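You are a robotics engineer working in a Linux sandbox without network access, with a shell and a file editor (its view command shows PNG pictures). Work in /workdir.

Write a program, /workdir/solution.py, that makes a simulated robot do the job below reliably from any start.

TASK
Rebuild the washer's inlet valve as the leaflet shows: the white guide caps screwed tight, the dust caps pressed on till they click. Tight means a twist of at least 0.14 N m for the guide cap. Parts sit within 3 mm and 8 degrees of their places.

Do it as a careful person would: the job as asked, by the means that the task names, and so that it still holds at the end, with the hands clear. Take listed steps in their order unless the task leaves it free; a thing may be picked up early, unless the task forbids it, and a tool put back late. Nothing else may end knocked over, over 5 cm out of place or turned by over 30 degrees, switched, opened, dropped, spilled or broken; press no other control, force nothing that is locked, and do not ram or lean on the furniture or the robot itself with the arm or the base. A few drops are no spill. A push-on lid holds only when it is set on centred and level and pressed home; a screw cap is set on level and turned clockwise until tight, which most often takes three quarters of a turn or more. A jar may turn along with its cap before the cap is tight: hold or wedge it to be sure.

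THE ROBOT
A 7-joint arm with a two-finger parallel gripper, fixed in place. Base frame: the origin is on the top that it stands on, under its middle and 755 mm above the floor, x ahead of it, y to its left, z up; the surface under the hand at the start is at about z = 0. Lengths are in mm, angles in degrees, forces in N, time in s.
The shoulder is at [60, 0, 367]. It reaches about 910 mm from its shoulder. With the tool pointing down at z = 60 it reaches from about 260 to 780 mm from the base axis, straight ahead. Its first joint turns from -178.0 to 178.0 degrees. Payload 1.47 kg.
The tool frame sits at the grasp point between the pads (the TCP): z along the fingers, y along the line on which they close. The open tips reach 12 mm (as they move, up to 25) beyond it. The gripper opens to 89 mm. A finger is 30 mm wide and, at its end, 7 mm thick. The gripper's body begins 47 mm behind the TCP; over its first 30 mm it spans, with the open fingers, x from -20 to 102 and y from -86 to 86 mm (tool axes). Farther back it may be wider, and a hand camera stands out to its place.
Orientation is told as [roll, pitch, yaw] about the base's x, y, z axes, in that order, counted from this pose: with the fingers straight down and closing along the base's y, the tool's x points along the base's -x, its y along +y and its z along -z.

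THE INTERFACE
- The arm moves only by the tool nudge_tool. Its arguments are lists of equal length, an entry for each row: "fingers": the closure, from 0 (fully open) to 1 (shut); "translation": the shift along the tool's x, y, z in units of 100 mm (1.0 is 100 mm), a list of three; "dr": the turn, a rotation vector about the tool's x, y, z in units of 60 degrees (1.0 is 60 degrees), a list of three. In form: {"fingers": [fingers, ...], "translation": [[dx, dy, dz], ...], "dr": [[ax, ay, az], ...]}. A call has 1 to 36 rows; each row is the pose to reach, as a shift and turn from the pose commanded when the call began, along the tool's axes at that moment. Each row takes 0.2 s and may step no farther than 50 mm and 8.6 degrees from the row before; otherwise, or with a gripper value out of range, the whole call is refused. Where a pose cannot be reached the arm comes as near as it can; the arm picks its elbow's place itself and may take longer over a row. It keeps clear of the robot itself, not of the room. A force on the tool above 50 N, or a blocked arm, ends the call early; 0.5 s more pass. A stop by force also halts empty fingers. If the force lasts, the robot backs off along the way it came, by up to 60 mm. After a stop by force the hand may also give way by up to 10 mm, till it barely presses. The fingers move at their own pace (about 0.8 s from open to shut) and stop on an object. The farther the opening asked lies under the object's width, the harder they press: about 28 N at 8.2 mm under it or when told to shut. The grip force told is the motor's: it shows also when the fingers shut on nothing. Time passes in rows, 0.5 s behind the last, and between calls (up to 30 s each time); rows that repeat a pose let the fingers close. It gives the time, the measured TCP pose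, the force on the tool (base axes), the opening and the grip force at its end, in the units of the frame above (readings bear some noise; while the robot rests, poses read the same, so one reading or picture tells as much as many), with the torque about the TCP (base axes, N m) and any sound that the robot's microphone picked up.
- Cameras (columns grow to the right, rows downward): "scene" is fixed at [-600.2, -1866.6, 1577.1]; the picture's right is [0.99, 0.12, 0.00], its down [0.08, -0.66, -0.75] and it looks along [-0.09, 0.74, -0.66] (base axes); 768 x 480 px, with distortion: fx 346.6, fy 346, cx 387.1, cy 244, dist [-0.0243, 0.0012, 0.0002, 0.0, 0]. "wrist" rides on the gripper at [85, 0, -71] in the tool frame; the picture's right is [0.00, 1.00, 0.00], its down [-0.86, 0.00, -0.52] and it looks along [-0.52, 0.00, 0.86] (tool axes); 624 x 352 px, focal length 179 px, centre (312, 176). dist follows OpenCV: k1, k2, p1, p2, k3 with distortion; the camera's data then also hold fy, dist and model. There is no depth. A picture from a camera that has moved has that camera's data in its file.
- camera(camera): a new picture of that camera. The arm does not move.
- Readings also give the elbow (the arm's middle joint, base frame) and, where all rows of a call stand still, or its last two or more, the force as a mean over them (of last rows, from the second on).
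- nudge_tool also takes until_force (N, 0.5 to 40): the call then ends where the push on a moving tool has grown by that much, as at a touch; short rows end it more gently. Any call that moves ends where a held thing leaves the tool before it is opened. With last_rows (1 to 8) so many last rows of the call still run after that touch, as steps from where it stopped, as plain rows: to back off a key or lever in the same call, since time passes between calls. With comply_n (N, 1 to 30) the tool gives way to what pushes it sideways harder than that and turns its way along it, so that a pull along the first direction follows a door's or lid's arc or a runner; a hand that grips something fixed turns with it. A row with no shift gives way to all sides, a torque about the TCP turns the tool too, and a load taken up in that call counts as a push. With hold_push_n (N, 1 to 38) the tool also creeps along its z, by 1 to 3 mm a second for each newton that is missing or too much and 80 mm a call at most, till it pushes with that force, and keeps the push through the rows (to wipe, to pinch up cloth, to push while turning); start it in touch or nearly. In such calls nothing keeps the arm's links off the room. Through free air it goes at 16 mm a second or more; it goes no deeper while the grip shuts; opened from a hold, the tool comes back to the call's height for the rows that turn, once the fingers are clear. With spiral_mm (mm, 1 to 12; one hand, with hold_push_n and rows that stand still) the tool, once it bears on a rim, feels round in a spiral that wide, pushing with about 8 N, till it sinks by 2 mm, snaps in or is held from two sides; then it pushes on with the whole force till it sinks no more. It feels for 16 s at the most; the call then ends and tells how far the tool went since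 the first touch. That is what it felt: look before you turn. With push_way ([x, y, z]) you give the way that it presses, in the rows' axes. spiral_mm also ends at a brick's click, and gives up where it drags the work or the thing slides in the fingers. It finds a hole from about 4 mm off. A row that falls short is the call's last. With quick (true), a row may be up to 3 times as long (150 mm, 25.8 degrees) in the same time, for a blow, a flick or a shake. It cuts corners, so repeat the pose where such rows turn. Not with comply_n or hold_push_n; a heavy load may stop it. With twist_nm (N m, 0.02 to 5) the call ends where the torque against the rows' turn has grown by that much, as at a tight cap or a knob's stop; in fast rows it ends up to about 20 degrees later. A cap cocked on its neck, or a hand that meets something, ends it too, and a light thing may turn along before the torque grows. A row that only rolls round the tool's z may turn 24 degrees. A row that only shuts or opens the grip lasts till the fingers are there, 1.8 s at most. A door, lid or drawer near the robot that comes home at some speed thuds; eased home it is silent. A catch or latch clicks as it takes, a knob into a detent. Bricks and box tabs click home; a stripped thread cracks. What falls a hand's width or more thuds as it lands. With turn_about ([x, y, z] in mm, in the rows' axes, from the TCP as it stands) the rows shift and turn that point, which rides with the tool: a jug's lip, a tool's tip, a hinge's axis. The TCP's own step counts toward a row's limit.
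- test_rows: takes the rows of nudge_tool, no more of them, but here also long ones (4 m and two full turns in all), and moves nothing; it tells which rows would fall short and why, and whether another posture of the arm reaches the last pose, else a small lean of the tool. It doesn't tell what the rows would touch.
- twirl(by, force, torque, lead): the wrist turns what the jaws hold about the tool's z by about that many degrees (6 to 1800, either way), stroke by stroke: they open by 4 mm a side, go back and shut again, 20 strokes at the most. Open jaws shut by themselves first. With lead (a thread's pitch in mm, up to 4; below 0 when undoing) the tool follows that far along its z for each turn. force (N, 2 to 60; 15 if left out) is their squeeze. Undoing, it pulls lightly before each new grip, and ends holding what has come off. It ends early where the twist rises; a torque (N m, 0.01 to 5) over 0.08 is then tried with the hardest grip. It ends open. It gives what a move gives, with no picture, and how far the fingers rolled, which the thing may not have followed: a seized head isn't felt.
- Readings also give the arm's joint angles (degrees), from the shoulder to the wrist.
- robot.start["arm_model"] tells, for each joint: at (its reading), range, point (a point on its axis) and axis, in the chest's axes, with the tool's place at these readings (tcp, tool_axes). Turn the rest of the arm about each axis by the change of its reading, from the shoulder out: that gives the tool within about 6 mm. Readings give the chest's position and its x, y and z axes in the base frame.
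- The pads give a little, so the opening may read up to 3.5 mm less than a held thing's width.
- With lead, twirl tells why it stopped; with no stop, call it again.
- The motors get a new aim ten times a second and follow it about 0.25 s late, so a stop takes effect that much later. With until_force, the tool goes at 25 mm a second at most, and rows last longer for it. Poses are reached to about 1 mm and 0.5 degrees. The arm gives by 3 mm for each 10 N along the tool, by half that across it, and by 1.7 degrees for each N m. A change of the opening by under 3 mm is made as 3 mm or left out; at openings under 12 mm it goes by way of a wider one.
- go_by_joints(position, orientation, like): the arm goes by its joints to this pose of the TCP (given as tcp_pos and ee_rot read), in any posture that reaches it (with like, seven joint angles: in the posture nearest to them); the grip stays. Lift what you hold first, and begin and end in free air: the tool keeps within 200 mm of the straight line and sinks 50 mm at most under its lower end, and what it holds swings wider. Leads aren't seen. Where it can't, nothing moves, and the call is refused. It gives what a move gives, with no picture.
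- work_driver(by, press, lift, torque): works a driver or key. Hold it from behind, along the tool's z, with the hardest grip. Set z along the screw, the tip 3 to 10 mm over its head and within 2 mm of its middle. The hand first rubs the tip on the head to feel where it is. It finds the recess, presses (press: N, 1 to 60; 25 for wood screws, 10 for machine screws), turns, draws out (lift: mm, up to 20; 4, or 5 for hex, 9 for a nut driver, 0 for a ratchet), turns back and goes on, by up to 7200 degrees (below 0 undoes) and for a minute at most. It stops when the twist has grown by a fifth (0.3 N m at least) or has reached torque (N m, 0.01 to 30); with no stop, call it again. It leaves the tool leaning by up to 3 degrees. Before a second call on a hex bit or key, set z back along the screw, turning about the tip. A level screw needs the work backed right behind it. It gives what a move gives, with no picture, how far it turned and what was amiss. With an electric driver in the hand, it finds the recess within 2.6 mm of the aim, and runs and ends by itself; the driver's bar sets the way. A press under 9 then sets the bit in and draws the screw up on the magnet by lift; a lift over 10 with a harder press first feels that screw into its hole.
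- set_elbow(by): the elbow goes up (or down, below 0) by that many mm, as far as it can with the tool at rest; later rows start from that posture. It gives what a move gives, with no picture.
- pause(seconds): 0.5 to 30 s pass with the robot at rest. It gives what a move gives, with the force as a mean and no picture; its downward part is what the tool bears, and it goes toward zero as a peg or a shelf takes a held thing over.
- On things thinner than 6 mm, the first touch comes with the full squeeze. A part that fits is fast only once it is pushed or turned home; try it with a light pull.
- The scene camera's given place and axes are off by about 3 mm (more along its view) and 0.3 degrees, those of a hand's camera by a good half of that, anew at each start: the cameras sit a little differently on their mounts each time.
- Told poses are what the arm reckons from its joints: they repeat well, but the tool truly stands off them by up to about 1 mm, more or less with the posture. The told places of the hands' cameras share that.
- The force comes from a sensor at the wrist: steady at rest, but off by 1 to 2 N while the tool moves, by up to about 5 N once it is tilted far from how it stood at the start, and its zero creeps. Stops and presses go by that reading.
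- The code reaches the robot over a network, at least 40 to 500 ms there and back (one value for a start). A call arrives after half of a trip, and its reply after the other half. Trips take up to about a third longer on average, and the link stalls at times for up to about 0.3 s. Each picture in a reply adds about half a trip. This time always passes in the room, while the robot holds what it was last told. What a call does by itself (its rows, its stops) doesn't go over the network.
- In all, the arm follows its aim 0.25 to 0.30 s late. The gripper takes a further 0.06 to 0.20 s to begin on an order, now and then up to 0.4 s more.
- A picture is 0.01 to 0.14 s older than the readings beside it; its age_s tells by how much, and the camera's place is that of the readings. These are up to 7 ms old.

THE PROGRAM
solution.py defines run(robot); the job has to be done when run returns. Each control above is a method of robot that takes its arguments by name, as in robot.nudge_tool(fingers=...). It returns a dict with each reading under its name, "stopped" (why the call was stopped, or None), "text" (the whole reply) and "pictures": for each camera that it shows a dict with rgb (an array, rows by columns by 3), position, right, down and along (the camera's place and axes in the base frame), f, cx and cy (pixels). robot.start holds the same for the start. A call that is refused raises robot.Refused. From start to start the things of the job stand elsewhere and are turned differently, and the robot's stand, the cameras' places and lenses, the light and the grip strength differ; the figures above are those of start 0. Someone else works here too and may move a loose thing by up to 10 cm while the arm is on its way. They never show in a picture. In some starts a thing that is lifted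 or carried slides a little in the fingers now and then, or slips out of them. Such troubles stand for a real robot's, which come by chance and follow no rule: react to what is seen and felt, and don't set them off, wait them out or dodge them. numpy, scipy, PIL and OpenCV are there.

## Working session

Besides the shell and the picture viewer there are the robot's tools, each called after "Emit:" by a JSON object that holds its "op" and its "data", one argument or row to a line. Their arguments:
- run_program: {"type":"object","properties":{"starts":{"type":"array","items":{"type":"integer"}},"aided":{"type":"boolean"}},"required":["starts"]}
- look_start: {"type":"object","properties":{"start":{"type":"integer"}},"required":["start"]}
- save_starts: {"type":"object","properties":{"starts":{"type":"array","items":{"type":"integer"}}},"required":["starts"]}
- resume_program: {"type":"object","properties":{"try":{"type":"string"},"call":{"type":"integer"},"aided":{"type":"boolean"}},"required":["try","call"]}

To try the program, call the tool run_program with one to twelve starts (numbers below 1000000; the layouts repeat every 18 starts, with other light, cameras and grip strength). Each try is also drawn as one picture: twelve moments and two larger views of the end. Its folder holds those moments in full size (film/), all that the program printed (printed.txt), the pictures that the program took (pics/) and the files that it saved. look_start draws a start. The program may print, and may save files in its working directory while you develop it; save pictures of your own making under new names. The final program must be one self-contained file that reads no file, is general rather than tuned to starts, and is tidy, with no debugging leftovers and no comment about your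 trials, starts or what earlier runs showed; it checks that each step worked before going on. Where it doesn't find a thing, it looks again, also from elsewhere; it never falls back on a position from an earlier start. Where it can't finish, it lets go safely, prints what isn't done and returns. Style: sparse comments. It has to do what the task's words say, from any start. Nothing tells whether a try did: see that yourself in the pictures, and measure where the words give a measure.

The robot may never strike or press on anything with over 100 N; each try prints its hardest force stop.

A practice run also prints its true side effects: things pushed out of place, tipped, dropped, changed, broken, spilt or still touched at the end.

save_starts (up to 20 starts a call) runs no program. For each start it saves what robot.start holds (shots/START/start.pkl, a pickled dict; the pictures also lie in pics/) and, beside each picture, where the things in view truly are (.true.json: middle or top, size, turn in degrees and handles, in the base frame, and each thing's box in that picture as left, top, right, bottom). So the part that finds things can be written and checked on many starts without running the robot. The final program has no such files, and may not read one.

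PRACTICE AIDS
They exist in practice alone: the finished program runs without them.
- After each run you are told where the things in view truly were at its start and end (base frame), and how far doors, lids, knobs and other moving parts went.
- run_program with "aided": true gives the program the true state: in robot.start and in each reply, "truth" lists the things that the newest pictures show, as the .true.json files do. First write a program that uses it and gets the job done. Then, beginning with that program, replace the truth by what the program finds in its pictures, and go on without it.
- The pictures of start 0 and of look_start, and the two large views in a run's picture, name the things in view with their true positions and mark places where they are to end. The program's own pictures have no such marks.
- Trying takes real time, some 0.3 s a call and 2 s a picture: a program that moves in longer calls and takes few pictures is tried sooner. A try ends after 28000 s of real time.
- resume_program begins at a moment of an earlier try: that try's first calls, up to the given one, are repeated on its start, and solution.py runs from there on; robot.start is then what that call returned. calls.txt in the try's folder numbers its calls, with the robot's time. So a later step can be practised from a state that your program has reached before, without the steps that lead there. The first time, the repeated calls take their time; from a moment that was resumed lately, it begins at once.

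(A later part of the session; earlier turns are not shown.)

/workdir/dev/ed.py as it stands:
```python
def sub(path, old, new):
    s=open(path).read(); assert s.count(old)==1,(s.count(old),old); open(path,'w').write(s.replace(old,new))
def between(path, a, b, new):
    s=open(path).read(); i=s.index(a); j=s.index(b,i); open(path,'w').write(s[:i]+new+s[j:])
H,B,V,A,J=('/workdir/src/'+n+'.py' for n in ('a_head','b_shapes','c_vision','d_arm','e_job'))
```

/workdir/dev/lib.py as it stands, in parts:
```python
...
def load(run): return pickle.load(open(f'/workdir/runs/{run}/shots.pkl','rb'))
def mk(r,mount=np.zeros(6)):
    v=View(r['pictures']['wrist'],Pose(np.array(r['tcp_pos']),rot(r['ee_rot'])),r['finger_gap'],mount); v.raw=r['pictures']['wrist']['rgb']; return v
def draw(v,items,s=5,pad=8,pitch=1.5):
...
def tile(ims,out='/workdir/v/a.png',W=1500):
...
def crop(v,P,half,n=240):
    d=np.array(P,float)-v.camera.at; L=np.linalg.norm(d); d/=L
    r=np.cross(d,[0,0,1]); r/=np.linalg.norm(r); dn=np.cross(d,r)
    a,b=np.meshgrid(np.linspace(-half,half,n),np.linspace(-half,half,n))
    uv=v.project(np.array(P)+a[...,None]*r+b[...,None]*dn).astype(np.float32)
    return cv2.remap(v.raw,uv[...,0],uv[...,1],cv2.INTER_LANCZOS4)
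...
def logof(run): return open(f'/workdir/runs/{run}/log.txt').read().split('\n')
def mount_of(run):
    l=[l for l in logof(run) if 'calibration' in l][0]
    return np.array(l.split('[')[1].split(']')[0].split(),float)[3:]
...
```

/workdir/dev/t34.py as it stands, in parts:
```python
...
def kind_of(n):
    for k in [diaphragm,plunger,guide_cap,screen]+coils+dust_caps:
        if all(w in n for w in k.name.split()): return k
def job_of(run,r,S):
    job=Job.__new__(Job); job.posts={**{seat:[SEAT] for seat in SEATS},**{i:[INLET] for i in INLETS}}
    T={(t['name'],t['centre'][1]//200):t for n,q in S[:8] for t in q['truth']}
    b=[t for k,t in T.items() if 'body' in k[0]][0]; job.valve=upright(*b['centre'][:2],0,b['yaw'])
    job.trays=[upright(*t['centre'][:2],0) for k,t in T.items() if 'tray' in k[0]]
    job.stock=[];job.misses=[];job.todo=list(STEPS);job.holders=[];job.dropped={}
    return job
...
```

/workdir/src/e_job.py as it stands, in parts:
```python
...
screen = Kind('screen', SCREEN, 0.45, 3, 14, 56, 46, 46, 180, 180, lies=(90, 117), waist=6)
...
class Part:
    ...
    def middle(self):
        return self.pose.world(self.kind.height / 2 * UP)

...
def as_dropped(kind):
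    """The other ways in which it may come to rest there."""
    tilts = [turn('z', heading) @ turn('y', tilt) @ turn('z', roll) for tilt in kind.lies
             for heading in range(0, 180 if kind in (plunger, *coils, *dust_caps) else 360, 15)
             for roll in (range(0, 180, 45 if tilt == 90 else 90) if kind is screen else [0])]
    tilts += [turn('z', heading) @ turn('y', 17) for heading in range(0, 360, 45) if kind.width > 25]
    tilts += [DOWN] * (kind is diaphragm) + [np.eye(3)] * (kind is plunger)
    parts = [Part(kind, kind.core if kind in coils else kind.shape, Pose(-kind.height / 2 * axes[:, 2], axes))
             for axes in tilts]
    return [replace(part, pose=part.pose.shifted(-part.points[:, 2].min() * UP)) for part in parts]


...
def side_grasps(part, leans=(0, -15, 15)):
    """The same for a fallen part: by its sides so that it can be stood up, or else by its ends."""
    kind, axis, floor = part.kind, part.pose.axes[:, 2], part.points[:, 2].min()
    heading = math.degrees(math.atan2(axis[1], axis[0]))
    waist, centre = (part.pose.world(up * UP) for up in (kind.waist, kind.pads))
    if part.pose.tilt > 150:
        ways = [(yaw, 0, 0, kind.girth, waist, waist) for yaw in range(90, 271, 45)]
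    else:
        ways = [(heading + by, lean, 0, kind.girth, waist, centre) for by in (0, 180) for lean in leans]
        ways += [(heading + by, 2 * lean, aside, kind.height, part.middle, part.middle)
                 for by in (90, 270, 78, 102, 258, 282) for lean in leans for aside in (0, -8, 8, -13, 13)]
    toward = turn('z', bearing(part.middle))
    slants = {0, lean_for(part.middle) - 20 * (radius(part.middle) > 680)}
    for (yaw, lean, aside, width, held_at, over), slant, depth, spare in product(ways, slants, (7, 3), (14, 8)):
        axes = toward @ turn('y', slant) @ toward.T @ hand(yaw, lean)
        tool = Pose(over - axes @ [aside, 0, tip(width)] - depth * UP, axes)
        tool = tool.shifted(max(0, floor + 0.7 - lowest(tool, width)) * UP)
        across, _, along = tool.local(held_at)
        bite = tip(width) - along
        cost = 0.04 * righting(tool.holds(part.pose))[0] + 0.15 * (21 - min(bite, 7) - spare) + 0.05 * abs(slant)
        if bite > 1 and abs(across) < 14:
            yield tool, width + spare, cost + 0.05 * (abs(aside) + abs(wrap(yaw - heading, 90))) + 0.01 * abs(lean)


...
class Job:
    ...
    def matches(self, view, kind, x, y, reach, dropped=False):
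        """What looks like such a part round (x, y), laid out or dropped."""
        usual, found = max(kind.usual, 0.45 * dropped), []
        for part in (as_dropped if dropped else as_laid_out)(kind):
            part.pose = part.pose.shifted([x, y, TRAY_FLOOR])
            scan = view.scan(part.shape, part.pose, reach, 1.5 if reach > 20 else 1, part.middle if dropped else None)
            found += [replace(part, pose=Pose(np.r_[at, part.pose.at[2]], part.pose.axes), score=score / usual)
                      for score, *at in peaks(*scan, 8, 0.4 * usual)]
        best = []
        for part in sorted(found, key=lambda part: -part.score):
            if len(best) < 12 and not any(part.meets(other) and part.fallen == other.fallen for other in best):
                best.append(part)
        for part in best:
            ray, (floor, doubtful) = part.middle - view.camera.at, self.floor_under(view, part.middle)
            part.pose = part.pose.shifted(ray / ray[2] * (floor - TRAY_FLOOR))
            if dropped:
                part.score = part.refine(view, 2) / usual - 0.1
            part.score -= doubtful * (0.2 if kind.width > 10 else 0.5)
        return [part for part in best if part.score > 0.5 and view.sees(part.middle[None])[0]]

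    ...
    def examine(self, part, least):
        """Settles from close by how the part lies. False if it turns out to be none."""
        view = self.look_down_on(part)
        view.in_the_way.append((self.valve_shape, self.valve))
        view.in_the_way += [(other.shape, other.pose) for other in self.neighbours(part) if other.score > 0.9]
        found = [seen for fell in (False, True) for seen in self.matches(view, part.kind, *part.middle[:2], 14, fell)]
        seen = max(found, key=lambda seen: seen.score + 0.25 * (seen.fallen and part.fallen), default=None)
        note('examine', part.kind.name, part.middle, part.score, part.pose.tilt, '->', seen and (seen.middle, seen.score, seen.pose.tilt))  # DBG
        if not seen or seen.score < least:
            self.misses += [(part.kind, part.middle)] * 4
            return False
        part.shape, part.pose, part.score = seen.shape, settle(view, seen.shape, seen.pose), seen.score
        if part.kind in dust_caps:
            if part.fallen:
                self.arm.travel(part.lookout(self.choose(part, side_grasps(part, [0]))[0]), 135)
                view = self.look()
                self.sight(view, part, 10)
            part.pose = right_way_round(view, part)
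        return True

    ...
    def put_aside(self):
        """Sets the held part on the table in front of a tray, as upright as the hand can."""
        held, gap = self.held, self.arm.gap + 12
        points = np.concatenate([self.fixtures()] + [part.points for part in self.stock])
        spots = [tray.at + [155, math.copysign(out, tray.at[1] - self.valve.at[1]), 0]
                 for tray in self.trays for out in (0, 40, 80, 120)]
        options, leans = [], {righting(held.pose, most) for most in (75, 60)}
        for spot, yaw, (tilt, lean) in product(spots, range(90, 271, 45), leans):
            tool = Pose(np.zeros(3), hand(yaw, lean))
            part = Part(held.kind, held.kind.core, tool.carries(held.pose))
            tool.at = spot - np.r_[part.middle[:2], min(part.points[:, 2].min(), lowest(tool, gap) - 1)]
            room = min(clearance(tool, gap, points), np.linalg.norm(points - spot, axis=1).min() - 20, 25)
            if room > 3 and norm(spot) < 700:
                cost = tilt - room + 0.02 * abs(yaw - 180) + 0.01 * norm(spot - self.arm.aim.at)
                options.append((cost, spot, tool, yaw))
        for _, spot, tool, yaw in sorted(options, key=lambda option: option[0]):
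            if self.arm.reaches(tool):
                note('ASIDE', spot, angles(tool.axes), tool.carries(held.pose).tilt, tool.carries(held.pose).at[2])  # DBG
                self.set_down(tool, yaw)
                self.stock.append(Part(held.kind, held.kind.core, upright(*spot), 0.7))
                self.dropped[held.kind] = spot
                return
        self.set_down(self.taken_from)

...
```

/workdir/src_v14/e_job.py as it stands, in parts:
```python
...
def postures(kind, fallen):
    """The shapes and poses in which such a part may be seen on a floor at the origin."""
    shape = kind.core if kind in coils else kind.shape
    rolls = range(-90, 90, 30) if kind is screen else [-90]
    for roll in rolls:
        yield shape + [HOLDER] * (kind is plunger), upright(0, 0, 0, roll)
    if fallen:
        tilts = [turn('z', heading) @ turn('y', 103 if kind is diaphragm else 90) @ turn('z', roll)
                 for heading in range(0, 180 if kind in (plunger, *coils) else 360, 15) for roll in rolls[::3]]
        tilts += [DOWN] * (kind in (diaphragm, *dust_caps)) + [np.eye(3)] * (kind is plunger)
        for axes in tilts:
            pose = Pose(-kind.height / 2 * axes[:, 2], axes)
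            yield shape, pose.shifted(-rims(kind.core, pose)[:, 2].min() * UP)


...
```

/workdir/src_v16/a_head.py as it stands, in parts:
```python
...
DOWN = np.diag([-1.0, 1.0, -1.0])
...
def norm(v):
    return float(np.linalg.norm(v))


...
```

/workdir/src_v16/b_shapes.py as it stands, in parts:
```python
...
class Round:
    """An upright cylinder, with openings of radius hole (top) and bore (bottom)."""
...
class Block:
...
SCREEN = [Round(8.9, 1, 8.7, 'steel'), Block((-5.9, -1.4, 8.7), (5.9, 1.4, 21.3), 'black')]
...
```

```bash
cd /workdir; cat > dev/g.sh <<'E'
g(){ grep -E "=====|FOUND|SETB|STUCK|ASIDE|>>|ODD|grasp" runs/$1/log.txt | python3 -c "
import sys,re
want='$2'; on=False; seen=set(); k=0
for l in sys.stdin:
    l=l.rstrip().replace('.00','')
    if '=====' in l:
        on=want in l; seen=set()
        if on: print('--- $1',l)
        continue
    if not on: continue
    if 'ODD' in l:
        o=[m for m in re.findall(r'\[([a-z ]+ \[[^\]]*\] -?\d+ \d+)\]',l.split('ODD')[1]) if want.split()[-1] in m and m not in seen]
        seen|=set(o)
        if o: print(l.split()[0],'TRUE',o)
    else: print(re.sub(r'(\d)\.\d\d\b(?=[ \]])(?<!0\.\d\d)',r'\1',l)[:120])
" | head -${3:-40}; }
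E
. dev/g.sh; for s in 43 44 45 46 47 48; do g 018_start$s plunger 32; done
```

```text
--- 018_start43 #28 ===== plunger
#36 grasp -5 [0 -9 180] 23 [2 0 40.56] None
#50 >> heard: thud [267 -100.20 145] [276 -101 144]
#59 TRUE ['steel plunger [196 -205 14] -48 90']
#131 >> out of reach, approached as far as the arm can: row 11 (row 11: the arm would meet the robot's body; short by 5.
#147 FOUND [440.65 -354 14] [0 0 1] 0.73
#147 SETBACK it is out of reach
#257 >> out of reach, approached as far as the arm can: row 1 (row 1: the arm would meet the robot's body; short by 0.0 
#258 >> out of reach, approached as far as the arm can: row 1 (row 1: the arm would meet the robot's body; short by 7.0 
#355 FOUND [232 -557 19] [0 0 1] 0.59
#356 grasp -5 [0 0 180] 23 [0 0 40.78] None
#360 SETBACK it is not where it was seen
#382 FOUND [299 -60.12 19] [0 0 1] 0.68
#383 grasp 8 [0 -0.41 180] 23 [0.11 0 40.78] guide cap
#384 grasp -4 [0 0 -90] 52 [0 0 37] None
#394 ASIDE [397 34 0] [0 0 180] 0.10 -0.47
#404 SETBACK a guide cap was in its way
#464 FOUND [440.32 -354 14] [0 0 1] 0.69
#464 SETBACK it is out of reach
#532 FOUND [407 -506 4] [1 -0.04 0] 0.91
#535 SETBACK it is out of reach
#702 FOUND [440.48 -354 14] [0 0 1] 0.72
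#702 SETBACK it is out of reach
#882 FOUND [191 -198 23] [0 0 1] 0.96
#883 grasp -5 [0 -1 180] 23 [0.47 0 40.78] None
#891 SETBACK the fingers did not get hold of it
#958 FOUND [440.61 -357 14] [0 0 1] 0.73
#958 SETBACK it is out of reach
#1001 >> out of reach, approached as far as the arm can: row 4 (row 4: joint 4 at its end (1 is at the shoulder); short 
#1002 >> out of reach, approached as far as the arm can: row 1 (row 1: joint 2, 4 at its end (1 is at the shoulder); sho
#1003 >> out of reach, approached as far as the arm can: row 1 (row 1: joint 2, 4 at its end (1 is at the shoulder); sho
#1005 >> out of reach, approached as far as the arm can: row 1 (row 1: joint 2, 4 at its end (1 is at the shoulder); sho
--- 018_start44 #28 ===== plunger
#36 grasp -5 [0 -9 180] 23 [2 0 40.55] None
#50 >> heard: thud [252 -126 145] [255 -122 144]
#59 TRUE ['steel plunger [270 -136 5] 101 90']
#62 FOUND [270.44 -135 4] [0.98 0.22 0] 0.81
#63 grasp -0.70 [0 0 -89] 43 [-3 -14 21] None
#73 TRUE ['steel plunger [271 -136 26] 101 90']
#77 ASIDE [394 76 0] [-0 60 90] 79 12.44
#92 TRUE ['steel plunger [394 78 5] 94 90']
#95 FOUND [401 78 14] [0 0 1] 0.84
#96 grasp -5 [0 0 180] 23 [0 0 40.78] None
#104 SETBACK the fingers did not get hold of it
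#114 FOUND [404 76 14] [0 0 1] 0.85
#115 grasp -4 [0 0 -165] 23 [0 0 40.78] None
#123 SETBACK the fingers did not get hold of it
#133 FOUND [403 76 14] [0 0 1] 0.89
#134 grasp -4 [0 0 -150] 23 [0 0 40.78] None
#142 SETBACK the fingers did not get hold of it
#279 FOUND [401 77 14] [0 0 1] 0.81
#280 grasp -5 [0 0 180] 23 [0 0 40.78] None
#288 SETBACK the fingers did not get hold of it
#363 >> out of reach, approached as far as the arm can: row 3 (row 3: the arm would meet the robot's body; short by 9.0 
#364 >> out of reach, approached as far as the arm can: row 1 (row 1: the arm would meet the robot's body; short by 27.0
#381 FOUND [258 -200.60 23] [0 0 1] 0.78
#382 grasp -3 [0 0 -150] 23 [-8 -0 40.78] None
#386 SETBACK it is not where it was seen
#398 FOUND [258 -200.81 23] [0 0 1] 0.80
#399 grasp -3 [0 0 -165] 23 [-8 -0 40.78] None
#406 SETBACK it is not between the fingers
#479 FOUND [439 -354 14] [0 0 1] 0.88
#479 SETBACK it is out of reach
#520 >> out of reach, approached as far as the arm can: row 5 (row 5: the arm would meet the robot's body; short by 9.0 
--- 018_start45 #28 ===== plunger
#36 grasp -5 [0 -1 180] 23 [0.37 0 40.78] None
#50 >> heard: thud [291 -76 145] [285 -79 144]
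#59 TRUE ['steel plunger [245 -170 5] -126 90']
#90 FOUND [255 -176 14] [0 0 1] 0.94
#91 grasp -5 [0 0 180] 23 [0 0 40.78] None
#98 SETBACK the fingers met something beside it
#107 FOUND [246 -170.75 4] [-0.83 0.56 0] 0.89
#108 grasp -0.05 [0 0 -111] 43 [-16 14 21] None
#118 TRUE ['steel plunger [245 -171 26] -126 90']
#119 ASIDE [446 115 0] [0 62 90] 79 4.06
#134 TRUE ['steel plunger [446 114 5] 83 90']
#137 FOUND [457 111 14] [0 0 1] 0.90
#138 grasp -5 [0 0 180] 23 [0 0 40.78] None
#146 SETBACK the fingers did not get hold of it
#156 FOUND [456 111 14] [0 0 1] 0.97
#157 grasp -4 [0 0 -165] 23 [0 0 40.78] None
#165 SETBACK the fingers did not get hold of it
#175 FOUND [456 111 14] [0 0 1] 0.97
#176 grasp -4 [0 0 135] 23 [0 0 40.78] None
#180 SETBACK it is not where it was seen
#200 FOUND [458 111 14] [0 0 1] 0.99
#201 grasp -4 [0 0 -120] 23 [0 0 40.78] None
#205 SETBACK it is not where it was seen
#215 FOUND [455 111 14] [0 0 1] 1.02
#216 grasp -4 [0 0 -120] 23 [0 0 40.78] None
#220 SETBACK it is not where it was seen
#230 FOUND [457 112 14] [0 0 1] 1.03
#231 grasp -4 [0 0 90] 23 [0 0 40.78] None
#235 SETBACK it is not where it was seen
#245 FOUND [457 111 14] [0 0 1] 0.82
#246 grasp -4 [0 0 180] 17 [0 0 40.78] None
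--- 018_start46 #28 ===== plunger
#36 grasp -5 [0 -9 180] 23 [2 0 40.55] None
#50 >> heard: thud [289 -6 144] [293 -4 144]
#59 TRUE ['steel plunger [244 24 10] -166 90']
#62 FOUND [245 13 19] [0 0 1] 1.05
#63 grasp -4 [0 -8 -150] 23 [2 0 40.59] None
#67 SETBACK it is not where it was seen
#77 FOUND [243 23 9] [-0.20 0.98 0] 0.69
#81 grasp -1 [0 15 101] 16 [13 -0 28] None
#90 >> out of reach, approached as far as the arm can: row 1 (row 1: the arm would meet the robot's body; short by 5.0 m
#91 TRUE ['steel plunger [244 23 12] -167 90']
#92 ASIDE [396 117 0] [0 -35 -90] 40 2.70
#93 >> out of reach, approached as far as the arm can: row 1 (row 1: the arm would meet the robot's body; short by 23.0 
#111 TRUE ['steel plunger [395 112 10] 8 90']
#114 FOUND [394 112 4] [-0.14 0.99 0] 0.94
#115 grasp 5 [0 0 97] 22 [14 0 21] plunger
#116 grasp -2 [0 0 -165] 23 [-8 -0 40.78] None
#120 SETBACK it is not where it was seen
#130 FOUND [296 104 19] [0 0 1] 1.61
#131 grasp -3 [0 0 -90] 23 [0 0 40.78] None
--- 018_start47 #28 ===== plunger
#36 grasp -5 [0 -1 180] 23 [0.37 0 40.78] None
#50 >> heard: thud [292 -73 144] [299 -68 145]
#59 TRUE ['steel plunger [297 -32 10] 9 90']
#62 FOUND [297 -31 9] [-0.10 0.99 0] 1.08
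#63 grasp 1 [0 0 -84] 22 [-14 -0 21] guide cap
#64 grasp -5 [0 0 180] 52 [0 0 37] None
#74 ASIDE [446 37 0] [0 0 180] 0.28 -0.41
#84 SETBACK a guide cap was in its way
#96 FOUND [297 -32 9] [-0.11 0.99 0] 1.04
#97 grasp -2 [1 -0.35 96] 22 [14 0.08 21] None
#105 TRUE ['steel plunger [297 -32 9] 9 90']
#108 TRUE ['steel plunger [297 -33 31] 6 90']
#109 ASIDE [446 117 0] [0 -35 -90] 55 3.99
#123 TRUE ['steel plunger [447 116 5] -180 90']
#126 FOUND [448 118 4] [-0.01 1 0] 0.92
#127 grasp -4 [0 -15 -89] 22 [-13 0 28] None
#137 TRUE ['steel plunger [446 116 26] 178 90']
#151 TRUE ['steel plunger [447 116 4] 178 90']
#154 FOUND [447 116 4] [0.01 1 0] 0.93
#155 grasp -3 [0 -15 -90.83] 22 [-13 0 28] None
#165 TRUE ['steel plunger [448 117 26] -179 90']
#167 ASIDE [446 117 0] [-0 75 135] 0.07 1.29
#181 TRUE ['steel plunger [447 118 15] 76 180']
#184 FOUND [447 118 14] [0 0 1] 1.59
#185 grasp -4 [0 0 -120] 23 [0 0 40.78] None
#195 TRUE ['steel plunger [447 118 37] 76 180']
--- 018_start48 #28 ===== plunger
#36 grasp -5 [0 -2 180] 23 [0.74 0 40.77] None
#50 >> heard: thud [292 -69 145] [283 -78 145]
#59 TRUE ['steel plunger [255 -47 9] 23 90']
#62 FOUND [256 -46 9] [-0.43 0.90 0] 1.11
#62 SETBACK it is out of reach
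#72 FOUND [255 -45 9] [-0.38 0.93 0] 1.14
#72 SETBACK it is out of reach
#88 FOUND [256 -46 9] [-0.44 0.90 0] 1.11
#88 SETBACK it is out of reach
#101 FOUND [255 -46 9] [-0.35 0.94 0] 1.12
#101 SETBACK it is out of reach
#115 FOUND [261 -55 19] [0 0 1] 1.17
#116 grasp -5 [0 -5 180] 23 [1 0 40.70] None
#124 SETBACK the fingers did not get hold of it
#138 FOUND [256 -46 9] [-0.39 0.92 0] 1.11
#138 SETBACK it is out of reach
#152 FOUND [255 -46 9] [-0.40 0.92 0] 1.12
#152 SETBACK it is out of reach
#161 FOUND [255 -46 9] [-0.38 0.92 0] 1.12
#161 SETBACK it is out of reach
#175 FOUND [256 -46 9] [-0.43 0.90 0] 1.05
#175 SETBACK it is out of reach
```

```bash
cd /workdir && . dev/g.sh; for s in 43 46 47; do g 018_start$s "dust cap" 26 | grep -v ">> out"; done; for s in 44 45 46; do g 018_start$s diaphragm 22 | grep -v ">> out"; done; g 018_start45 "dust cap" 26 | grep -v ">> out"
```

```text
--- 018_start43 #1052 ===== blue dust cap
#1057 TRUE ['guide cap [431 -41 30] 179 0']
#1061 grasp -5 [0 0 180] 46 [0 0 43] None
#1083 TRUE ['blue dust cap [136 -393 20] 163 180']
#1193 STUCK no blue dust cap is in sight
--- 018_start46 #152 ===== red dust cap
#162 grasp -5 [0 0 180] 46 [0 0 43] None
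#184 TRUE ['red dust cap [156 -667 21] -117 90']
#189 grasp -2 [0 0 153] 45 [17 -0 21] None
#193 FOUND [155 -667 20.80] [-0.89 0.45 0] 0.72
#194 grasp -3 [0 0 -26] 45 [-17 0 21] None
#204 TRUE ['red dust cap [156 -667 43] -117 90']
#219 TRUE ['red dust cap [158 -664 21] -117 90']
#224 grasp -2 [0 0 153] 45 [17 -0 21] None
#228 FOUND [157 -665 20.80] [-0.89 0.45 0] 0.77
#232 grasp -2 [0 0 153] 45 [17 -0 21] None
#242 TRUE ['red dust cap [158 -665 43] -115 90']
#256 TRUE ['red dust cap [157 -666 21] -117 90']
#261 grasp -2 [0 0 153] 45 [17 0 21] None
#265 FOUND [157 -666 20.80] [-0.89 0.46 0] 0.76
#269 grasp -2 [0 0 152] 45 [17 0 21] None
#279 TRUE ['red dust cap [157 -666 42] -115 89']
#293 TRUE ['red dust cap [157 -667 21] -117 90']
#298 grasp -2 [0 0 153] 45 [17 -0 21] None
#302 FOUND [156 -667 20.80] [-0.89 0.45 0] 0.74
#306 grasp -2 [0 0 153] 45 [17 -0 21] None
#316 TRUE ['red dust cap [157 -667 43] -116 90']
#330 TRUE ['red dust cap [157 -668 21] -117 90']
#335 grasp -2 [0 0 153] 45 [17 0 21] None
#339 FOUND [156 -668 20.80] [-0.89 0.46 0] 0.75
#343 grasp -2 [0 0 152] 45 [17 0 21] None
--- 018_start47 #205 ===== red dust cap
#209 TRUE ['guide cap [445 37 30] -90 0']
#213 grasp -5 [0 0 180] 46 [0 0 43] None
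#235 TRUE ['red dust cap [230 -594 21] -85 90']
#239 grasp -1 [0 0 94] 51 [-0 18 17] None
#243 FOUND [232 -594 20.80] [-1 -0.09 -0] 0.78
#244 grasp -1 [0 0 95] 51 [-0 -18 17] None
#254 TRUE ['red dust cap [231 -594 43] -85 89']
#268 TRUE ['red dust cap [231 -595 21] -85 90']
#272 grasp -1 [0 0 94] 51 [0 18 17] None
#276 FOUND [232 -594 20.80] [-0.99 -0.10 -0] 0.76
#277 grasp -1 [0 0 95] 51 [-0 -18 17] None
#287 TRUE ['red dust cap [231 -594 43] -84 89']
#301 TRUE ['red dust cap [231 -594 21] -84 90']
#305 grasp -1 [0 0 96] 51 [-0 18 17] None
#309 FOUND [233 -594 20.80] [-0.99 -0.12 -0] 0.75
#310 grasp -1 [0 0 96] 51 [0 -18 17] None
#320 TRUE ['red dust cap [232 -594 43] -83 89']
#334 TRUE ['red dust cap [231 -594 21] -83 90']
#338 grasp -1 [0 0 96] 51 [0 18 17] None
#342 FOUND [233 -594 20.80] [-0.99 -0.14 -0] 0.71
#343 grasp -1 [0 0 98] 51 [0 -18 17] None
#353 TRUE ['red dust cap [232 -593 42] -83 89']
#367 TRUE ['red dust cap [232 -593 21] -82 90']
#371 grasp -1 [0 0 97] 51 [0 18 17] None
#375 FOUND [233 -593 20.80] [-0.99 -0.15 -0] 0.68
--- 018_start44 #648 ===== diaphragm
#659 grasp -4 [0 -16 150] 28 [2 0 34] None
#685 TRUE ['valve diaphragm [248 -28 14] 70 105']
#869 STUCK no diaphragm is in sight
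--- 018_start45 #416 ===== diaphragm
#424 grasp -5 [0 -9 180] 28 [1 0 34] None
#440 >> heard: thud [266 -100.70 144] [270.30 -91 144]
#449 TRUE ['valve diaphragm [256 -100 14] -64 104']
#529 FOUND [256 -99 13] [0.68 0.69 -0.24] 0.55
#530 grasp 3 [0 0 -56] 23 [-14 -7 20.05] None
#540 TRUE ['valve diaphragm [257 -100 35] -72 103']
#555 TRUE ['valve diaphragm [258 -101 14] -74 104']
#694 FOUND [286 -630.13 12] [0 0 1] 0.72
#695 grasp -5 [0 0 180] 28 [0 0 34] None
#699 SETBACK it is not where it was seen
#833 STUCK no diaphragm is in sight
--- 018_start46 #504 ===== diaphragm
#513 grasp -2 [0 -5 -105] 28 [0.90 -0 34] None
#528 >> heard: thud [287 35 144] [278 28 144]
#537 TRUE ['valve diaphragm [264 9 14] 77 104']
#634 FOUND [263 8 13] [-0.97 0.06 -0.24] 0.66
#635 grasp -0.55 [0 0 86] 29 [13 -7 16] None
#642 SETBACK the fingers met something beside it
#649 TRUE ['valve diaphragm [264 9 14] 76 105']
#736 FOUND [263 9 13] [-0.97 0.07 -0.24] 0.63
#737 grasp -0.61 [0 0 -94] 29 [-13 7 16] None
#745 SETBACK the fingers met something beside it
#832 FOUND [263 8 13] [-0.97 0.07 -0.24] 0.66
#833 grasp -0.56 [0 0 86] 29 [13 -7 16] None
#840 SETBACK the fingers met something beside it
#938 FOUND [263 9 13] [-0.97 0.07 -0.24] 0.67
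#939 grasp -0.61 [0 0 85] 29 [13 -7 16] None
#946 SETBACK the fingers met something beside it
#1047 FOUND [263 8 13] [-0.97 0.07 -0.24] 0.63
#1048 grasp -0.61 [0 0 85] 29 [13 -7 16] None
#1056 SETBACK the fingers met something beside it
#1157 FOUND [263 9 13] [-0.97 0.07 -0.24] 0.66
#1158 grasp -0.61 [0 0 86] 29 [13 -7 16] None
--- 018_start45 #256 ===== blue dust cap
#265 grasp -5 [0 0 180] 46 [0 0 43] None
#287 TRUE ['blue dust cap [272 -541 21] 143 89']
#291 grasp -1 [0 0 142] 51 [0 18 17] None
#295 FOUND [272 -540.65 20.80] [0.61 0.79 0] 0.77
#296 grasp -1 [0 0 142] 51 [0 18 17] None
#306 TRUE ['blue dust cap [272 -541 43] 142 89']
#307 ASIDE [446 35 0] [0 0 180] 90 15.80
#321 TRUE ['blue dust cap [447 35 16] 180 90']
#325 grasp -4 [0 0 -89] 45 [-17 0 17] None
#329 FOUND [446 35 15] [-0 -1 -0] 0.87
#333 grasp -3 [0 15 -90.15] 45 [18 -0 22] None
#343 TRUE ['blue dust cap [446 35 38] -179 89']
#344 ASIDE [446 115 0] [0 -35 -90] 40 10.11
#358 TRUE ['blue dust cap [447 115 20] 175 76']
#362 grasp -4 [0 0 -101] 45 [-17 -0 17] None
#366 FOUND [445 112 15] [-0.20 -0.98 -0] 0.80
#367 grasp -4 [-0 -15 78] 45 [-18 0 22] None
#377 TRUE ['blue dust cap [447 115 42] 179 76']
#378 ASIDE [446 115 0] [0 75 90] 0.03 0.01
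#392 TRUE ['blue dust cap [451 118 20] -172 0']
#395 FOUND [451 117 18] [0 0 1] 1.26
#396 grasp -5 [0 0 180] 46 [0 0 43] None
```

```bash
cd /workdir && . dev/g.sh; for s in 44 45 47 48; do g 018_start$s "screen" 18 | grep -v ">> out"; done; g 018_start45 coil 20| grep -v ">> out"; g 018_start48 "guide cap" 24 | grep -v ">> out"
```

```text
--- 018_start44 #871 ===== screen
#879 grasp -5 [0 0 90] 17 [0 0 38] None
#893 >> heard: thud [238 -548 145] [245 -551 145]
#902 TRUE ['inlet screen [77 -563 9] 111 90']
#913 FOUND [77 -562 8] [-0.94 -0.35 0] 0.92
#914 grasp -4 [0 0 20.55] 31 [-17 0 17] None
#924 TRUE ['inlet screen [77 -563 31] 110 90']
#938 TRUE ['inlet screen [77 -563 9] 110 90']
#949 FOUND [77 -563 8] [-0.94 -0.34 0] 0.90
#950 grasp -4 [0 0 20.02] 31 [-17 -0 17] None
#960 TRUE ['inlet screen [77 -564 31] 110 90']
#974 TRUE ['inlet screen [77 -564 9] 110 90']
#985 FOUND [77 -564 8] [-0.94 -0.34 0] 0.92
#986 grasp -4 [0 0 19] 31 [-17 0 17] None
#996 TRUE ['inlet screen [78 -564 31] 110 90']
#1010 TRUE ['inlet screen [78 -565 9] 110 90']
#1021 FOUND [78 -564 8] [-0.94 -0.34 0] 0.87
#1022 grasp -4 [0 0 19] 31 [-17 0 17] None
--- 018_start45 #835 ===== screen
#843 grasp -5 [0 0 90] 17 [0 0 38] None
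#857 >> heard: thud [287 -484 145] [285 -494 145]
#866 TRUE ['inlet screen [243 -511 14] -72 90']
#887 FOUND [296 -391 10.65] [0 0 1] 0.67
#888 grasp -5 [0 0 180] 17 [0 0 38] None
#892 SETBACK it is not where it was seen
#980 FOUND [303 64 13] [-0.89 -0.45 0] 0.71
#984 grasp 6 [0 0 -63] 35 [0 10.65 17] guide cap
#985 grasp -4 [0 0 -165] 52 [0 0 37] None
#995 ASIDE [446 35 0] [0 0 180] 0.28 -0.41
#1005 SETBACK a guide cap was in its way
#1025 FOUND [454 54 8] [0.36 0.93 0] 0.66
#1026 grasp 2 [0 -15 -111] 31 [-17 0 25] guide cap
#1027 grasp -3 [0 0 -120] 52 [0 0 37] None
#1037 ASIDE [446 -4 0] [0 0 -135] 0 -0.50
#1047 SETBACK a guide cap was in its way
#1115 FOUND [253 -101 15] [0 0 1] 0.76
--- 018_start47 #584 ===== screen
#641 grasp -5 [0 0 90] 17 [0 0 38] None
#655 >> heard: thud [286 -551 145] [296 -544 145]
#664 TRUE ['inlet screen [282 -573 12] -114 120']
#738 FOUND [273 -570.15 11] [-0.87 0.19 -0.45] 0.58
#740 grasp 0.73 [0 0 65] 35 [11 -9 17] None
#744 SETBACK it is not where it was seen
#761 FOUND [458 20.84 8] [0.45 -0.89 0] 0.78
#762 grasp 3 [0 0 116] 31 [-17 0 17] guide cap
#763 grasp -4 [0 0 135] 52 [0 0 37] None
#773 ASIDE [446 117 0] [0 0 180] 0.22 -0.43
#783 SETBACK a guide cap was in its way
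#825 FOUND [282 -572 11] [0.83 -0.33 -0.45] 0.70
#828 grasp -0.96 [0 0 68] 35 [-0 9 13] None
#838 TRUE ['inlet screen [282 -573 34] -114 119']
#852 TRUE ['inlet screen [282 -573 12] -115 120']
#949 FOUND [282 -572 11] [0.82 -0.34 -0.45] 0.73
#950 grasp -3 [0 0 157] 31 [-15 -0 13] None
--- 018_start48 #321 ===== screen
#329 grasp -5 [0 0 90] 17 [0 0 38] None
#343 >> heard: thud [280.50 -558 145] [271 -566 145]
#352 TRUE ['inlet screen [317 -542 14] -56 90']
#478 FOUND [298 -6 15] [0.21 -0.87 -0.45] 0.70
#479 grasp 4 [0 0 25] 35 [11 9 13] guide cap
#480 grasp -5 [0 0 180] 52 [0 0 37] None
#490 ASIDE [446 88 0] [0 0 180] 0.22 -0.43
#500 SETBACK a guide cap was in its way
#620 FOUND [297 -6 15] [0.26 -0.85 -0.45] 0.71
#621 grasp 2 [0.91 1 28] 35 [11 9 13] None
#662 >> heard: thud [178 230.10 150.70] [276 79 149]
#777 FOUND [457 -36 10.65] [0 0 1] 0.58
#777 SETBACK it is out of reach
#898 FOUND [292 49 15] [0 0 1] 0.55
#901 grasp -2 [0 -1 180] 17 [8 -0 38] None
#905 SETBACK it is not where it was seen
#1002 FOUND [308 50.20 13] [-0.77 -0.64 0] 0.71
--- 018_start45 #1658 ===== blue coil
#1670 grasp -5 [0 0 180] 45 [0 0 34] None
#1683 >> heard: thud [328 -460.30 119] [330.10 -455 119]
#1691 TRUE ['blue solenoid coil [373 -418 17] 109 90']
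#1694 FOUND [373 -417 15] [0.94 0.34 0] 1.12
#1695 grasp -1 [0 0 121] 41 [-2 13 17] None
#1705 TRUE ['blue solenoid coil [373 -418 39] 124 90']
#1718 TRUE ['blue solenoid coil [373 -419 17] 124 90']
#1721 FOUND [372 -419 15] [0.83 0.56 0] 1.08
#1722 grasp -4 [0 0 -145] 45 [-17 0 17] None
#1732 TRUE ['blue solenoid coil [373 -419 39] 125 90']
#1745 TRUE ['blue solenoid coil [374 -419 17] 125 90']
#1748 FOUND [372 -420.66 15] [0.82 0.57 0] 1.12
#1749 grasp -4 [0 0 -145] 45 [-17 0 17] None
#1759 TRUE ['blue solenoid coil [373 -419 39] 127 90']
#1772 TRUE ['blue solenoid coil [374 -420 17] 126 90']
#1775 FOUND [373 -420.78 15] [0.82 0.57 0] 1.07
#1776 grasp -2 [0 0 -144] 39 [-17 0 21] None
#1786 TRUE ['blue solenoid coil [375 -420 39] 127 90']
#1799 TRUE ['blue solenoid coil [375 -420 17] 127 90']
--- 018_start48 #1562 ===== guide cap
#1566 TRUE ['guide cap [446 88 30] -90 0', 'red dust cap [444 172 20] 5 0']
#1570 grasp -4 [0 0 -150] 52 [0 0 37] None
#1592 TRUE ['guide cap [336 63 24] -162 90']
#1595 FOUND [336 63 24] [0.32 -0.95 0] 1.02
#1596 grasp -4 [0 -15 108] 52 [-18 -0 21] None
#1606 TRUE ['guide cap [336 63 46] -161 90']
#1620 TRUE ['guide cap [342 64 24] -161 90']
#1623 FOUND [342 64 24] [0.34 -0.94 0] 1.09
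#1624 grasp -4 [0 -15 109] 52 [-18 -0 21] None
#1634 TRUE ['guide cap [342 64 45] -160 90']
#1648 TRUE ['guide cap [344 65 24] -160 90']
#1651 FOUND [344 65 24] [0.34 -0.94 0] 1.12
#1652 grasp -4 [0 -15 109] 52 [-18 -0 21] None
#1662 TRUE ['guide cap [344 65 46] -159 90']
#1676 TRUE ['guide cap [345 65 24] -159 90']
#1679 FOUND [345 65 24] [0.35 -0.94 0] 1.05
#1680 grasp -4 [0 -15 110.60] 52 [-18 -0 21] None
#1690 TRUE ['guide cap [346 65 46] -159 90']
#1704 TRUE ['guide cap [354 68 23] -160 90']
#1707 FOUND [354 68 24] [0.35 -0.94 0] 1.07
#1708 grasp -4 [-0 -15 110.39] 52 [-18 0 21] None
#1718 TRUE ['guide cap [354 68 45] -160 90']
#1735 FOUND [343 99 24] [-0.34 0.94 0] 0.87
```

```bash
cd /workdir && cat > /tmp/p.py <<'E'
exec(open('/workdir/dev/ed.py').read())
sub(J,"usual, found = max(kind.usual, 0.45 * dropped), []","usual, found = np.clip(kind.usual, 0.45, 0.55) if dropped else kind.usual, []")
sub(J,"""        seen = max(found, key=lambda seen: seen.score + 0.25 * (seen.fallen and part.fallen), default=None)
""","""        for seen in found:
            seen.score -= 0.4 * (seen.kind is plunger and seen.stands)      # a mere dot from above
        seen = max(found, key=lambda seen: seen.score + 0.15 * (seen.fallen and part.fallen), default=None)
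""")
sub(J,"""        ways = [(heading + by, lean, 0, kind.girth, waist, centre) for by in (0, 180) for lean in leans]
""","""        ways = [(heading + by, lean, aside, kind.girth, waist, centre)
                for by in (0, 180) for lean in leans for aside in (0, -9, 9)]
""")
sub(J,"""        spots = [tray.at + [155, math.copysign(out, tray.at[1] - self.valve.at[1]), 0]
                 for tray in self.trays for out in (0, 40, 80, 120)]
""","""        spots = [tray.at + [ahead, math.copysign(out, tray.at[1] - self.valve.at[1]), 0] for tray in self.trays
                 for ahead, out in product((155, 105, 55), range(0, 241, 40)) if max(ahead, out) > 150]
""")
sub(J,'''"""Sets the held part on the table in front of a tray, as upright as the hand can."""''','''"""Sets the held part on the table next to a tray, as upright as the hand can."""''')
E
python /tmp/p.py; cat > dev/t39.py <<'E'
exec(open('/workdir/dev/t34.py').read().split("if __name__")[0])
ims=[]
for run,n0,word,at in (('018_start43',1083,'blue dust',(136,-393)),('018_start44',685,'diaphragm',(248,-28)),('018_start45',866,'screen',(243,-511)),('018_start48',352,'screen',(317,-542)),('018_start47',664,'screen',(282,-573)),('018_start45',449,'diaphragm',(256,-100))):
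    S=load(run); m=mount_of(run); c=0
    for n,r in S:
        if n<n0 or n>n0+130 or r['finger_gap']<80: continue
        T=[t for t in r['truth'] if word in t['name'] and math.dist(t['centre'][:2],at)<8]
        if not T: continue
        t=T[0]; v=mk(r,m); top=r['tcp_pos'][2]<130
        if (norm(v.camera.at[:2]-at)>25 if top else abs(np.array(r['tcp_pos'][:2])-[20,0]-at).max()>120) or c>2: continue
        c+=1; job=job_of(run,r,S); k=kind_of(t['name']); v.in_the_way.append((job.valve_shape,job.valve))
        F=sorted([p for d in (0,1) for p in job.matches(v,k,*at,14,d)],key=lambda p:-p.score)
        print(run,n,top,t['centre'],t['tilt'],[(round(float(p.score),2),round(p.pose.tilt),p.middle.round()) for p in F[:2]], [l.split('stock')[0][:150] for l in logof(run) if l.startswith(f'#{n} exa')], re.findall(r'(\w[a-z ]+ %d\d %d\d [^;]*);'%(at[0]//10,int(at[1]/10)),' '.join(l for l in logof(run) if l.startswith(f'#{n} stock'))))
        ims.append(draw(v,[(F[0].shape,F[0].pose)],200,14) if F else crop(v,t['centre'],35,200))
tile(ims,W=1400)
E
python dev/t39.py
```

```text
018_start43 1090 False [136.0, -393.0, 20.0] 180 [(1.11, 0, array([ 135., -393.,   19.])), (1.03, 17, array([ 131., -393.,   23.]))] [] ['blue dust cap 133 -392 1.07']
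018_start43 1093 True [136.0, -393.0, 20.0] 180 [(0.62, 17, array([ 136., -391.,   23.]))] ['#1093 examine blue dust cap [133.19 -391.78 18.70] 1.07 0.00 -> [[135.86 -391.04 22.50] 0.51 17.00]'] []
018_start43 1138 False [136.0, -393.0, 20.0] 180 [(1.1, 0, array([ 133., -393.,   19.])), (1.09, 17, array([ 131., -394.,   23.]))] [] ['blue dust cap 135 -392 1.08']
018_start44 685 False [248.0, -28.0, 14.0] 105 [(0.7, 104, array([249., -29.,  14.]))] [] ['diaphragm 249 -29 0.58 T104']
018_start44 688 True [248.0, -28.0, 14.0] 105 [(0.74, 104, array([248., -28.,  14.])), (0.52, 0, array([252., -28.,  13.]))] ['#688 examine diaphragm [248.85 -28.67 13.69] 0.58 104.00 -> [[246.80 -29.16 13.69] 0.61 104.00]'] []
018_start44 693 False [248.0, -28.0, 14.0] 105 [(0.71, 104, array([249., -29.,  14.]))] [] ['diaphragm 249 -29 0.59 T104']
018_start45 866 False [243.0, -511.0, 14.0] 90 [(0.86, 117, array([ 246., -507.,   12.]))] [] []
018_start45 869 True [243.0, -511.0, 14.0] 90 [(0.59, 90, array([ 242., -509.,   14.]))] ['#869 examine screen [245.98 -506.85 11.95] 0.86 117.00 -> [[242.12 -508.87 13.87] 0.59 90.00]'] []
018_start45 874 False [243.0, -511.0, 14.0] 90 [(0.61, 90, array([ 242., -509.,   14.]))] [] []
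018_start48 352 False [317.0, -542.0, 14.0] 90 [] [] []
018_start48 360 False [317.0, -542.0, 14.0] 90 [(0.72, 117, array([ 324., -545.,   12.])), (0.67, 0, array([ 331., -543.,   16.]))] [] []
018_start48 363 True [317.0, -542.0, 14.0] 90 [(0.74, 90, array([ 316., -541.,   14.]))] ['#363 examine screen [308.45 -544.26 11.95] 0.50 117.00 -> [[313.07 -542.09 15.09] 0.58 117.00]'] []
018_start47 664 False [282.0, -573.0, 12.0] 120 [(0.78, 117, array([ 284., -572.,   12.]))] [] ['screen 284 -572 0.76 T117']
018_start47 667 True [282.0, -573.0, 12.0] 120 [(0.53, 0, array([ 276., -570.,   16.])), (0.5, 117, array([ 274., -569.,   12.]))] ['#667 examine screen [284.17 -572.01 11.95] 0.76 117.00 -> [[274.24 -568.59 11.95] 0.50 117.00]'] []
018_start47 675 False [282.0, -573.0, 12.0] 120 [(0.57, 117, array([ 287., -567.,   12.])), (0.52, 0, array([ 277., -570.,   16.]))] [] ['diaphragm 283 -572 0.59']
018_start45 449 False [256.0, -100.0, 14.0] 104 [(0.63, 104, array([258., -99.,  14.]))] [] []
018_start45 452 True [256.0, -100.0, 14.0] 104 [(0.64, 104, array([256., -99.,  14.])), (0.57, 0, array([259., -98.,  13.]))] ['#452 examine diaphragm [257.59 -99.18 13.69] 0.51 104.00 -> [[256.41 -99.25 13.69] 0.52 104.00]'] []
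018_start45 457 False [256.0, -100.0, 14.0] 104 [(0.63, 104, array([257., -99.,  14.]))] [] []
```

View /workdir/v/a.png

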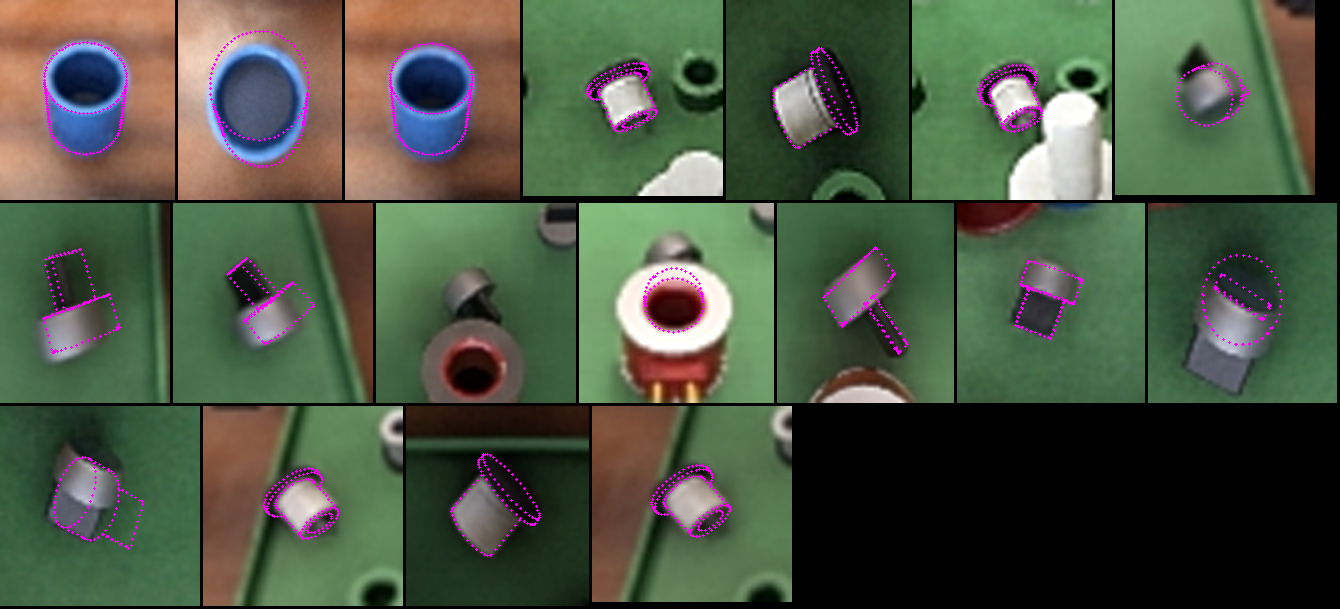

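```bash
cd /workdir && cat > /tmp/p.py <<'E'
exec(open('/workdir/dev/ed.py').read())
sub(J,"[DOWN] * (kind is diaphragm)","[DOWN] * (kind in (diaphragm, *dust_caps))")
E
python /tmp/p.py; cat > dev/t40.py <<'E'
exec(open('/workdir/dev/t34.py').read().split("if __name__")[0])
import os
C=[]
for run in sorted(os.listdir('runs')):
    if run[:3] not in('015','017','018'): continue
    S=load(run); m=mount_of(run); done=set()
    for n,r in S:
        if r['finger_gap']<80 or r['tcp_pos'][2]>130: continue
        for t in r['truth']:
            if 'screen' in t['name'] and t['tilt']>45:
                v=mk(r,m); key=(t['centre'][0]//15,t['centre'][1]//15)
                if norm(v.camera.at[:2]-t['centre'][:2])<25 and key not in done: done.add(key); C.append((run,n,t,v,job_of(run,r,S)))
ims=[]
for label,shape,lies in (('now',SCREEN,(90,117)),('b',[Round(8.9,0,9,'steel'),Block((-5.9,-1.4,9),(5.9,1.4,21.7),'thing')],(90,118)),('c',[Round(8.9,0.5,8.7,'thing'),Block((-5.9,-1.4,8.7),(5.9,1.4,21.3),'thing')],(90,119))):
    screen.shape[:]=shape; object.__setattr__(screen,'lies',lies); out=[]
    for run,n,t,v,job in C:
        F=sorted([p for p in job.matches(v,screen,*t['centre'][:2],14,True)],key=lambda p:-p.score)
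        out.append(f"{F[0].score:.2f}/e{norm(F[0].middle-t['centre']):.0f}/{F[0].pose.tilt:.0f}:{t['tilt']}" if F else '-')
        ims.append(draw(v,[(F[0].shape,F[0].pose)],150,14) if F else crop(v,t['centre'],25,150))
    print(label,out); ims.append(np.zeros((2,1400,3),np.uint8))
tile(ims,W=1400)
E
python dev/t40.py
```

```text
now ['0.60/e1/90:90', '0.69/e0/117:120', '0.66/e9/90:90', '0.87/e1/90:90', '0.74/e1/90:90', '0.91/e1/90:90', '0.59/e2/90:90', '0.58/e11/90:90', '0.50/e9/117:120', '0.74/e1/90:90']
b ['0.82/e1/90:90', '0.81/e2/118:120', '0.72/e2/90:90', '0.97/e0/90:90', '0.92/e1/90:90', '1.08/e1/90:90', '0.52/e2/90:90', '0.89/e1/90:90', '0.86/e1/118:120', '0.72/e2/90:90']
c ['0.74/e1/90:90', '0.78/e1/119:120', '0.68/e5/119:90', '0.94/e1/90:90', '0.81/e1/90:90', '0.96/e1/90:90', '0.51/e1/90:90', '0.67/e4/90:90', '0.82/e1/119:120', '0.61/e2/90:90']
```

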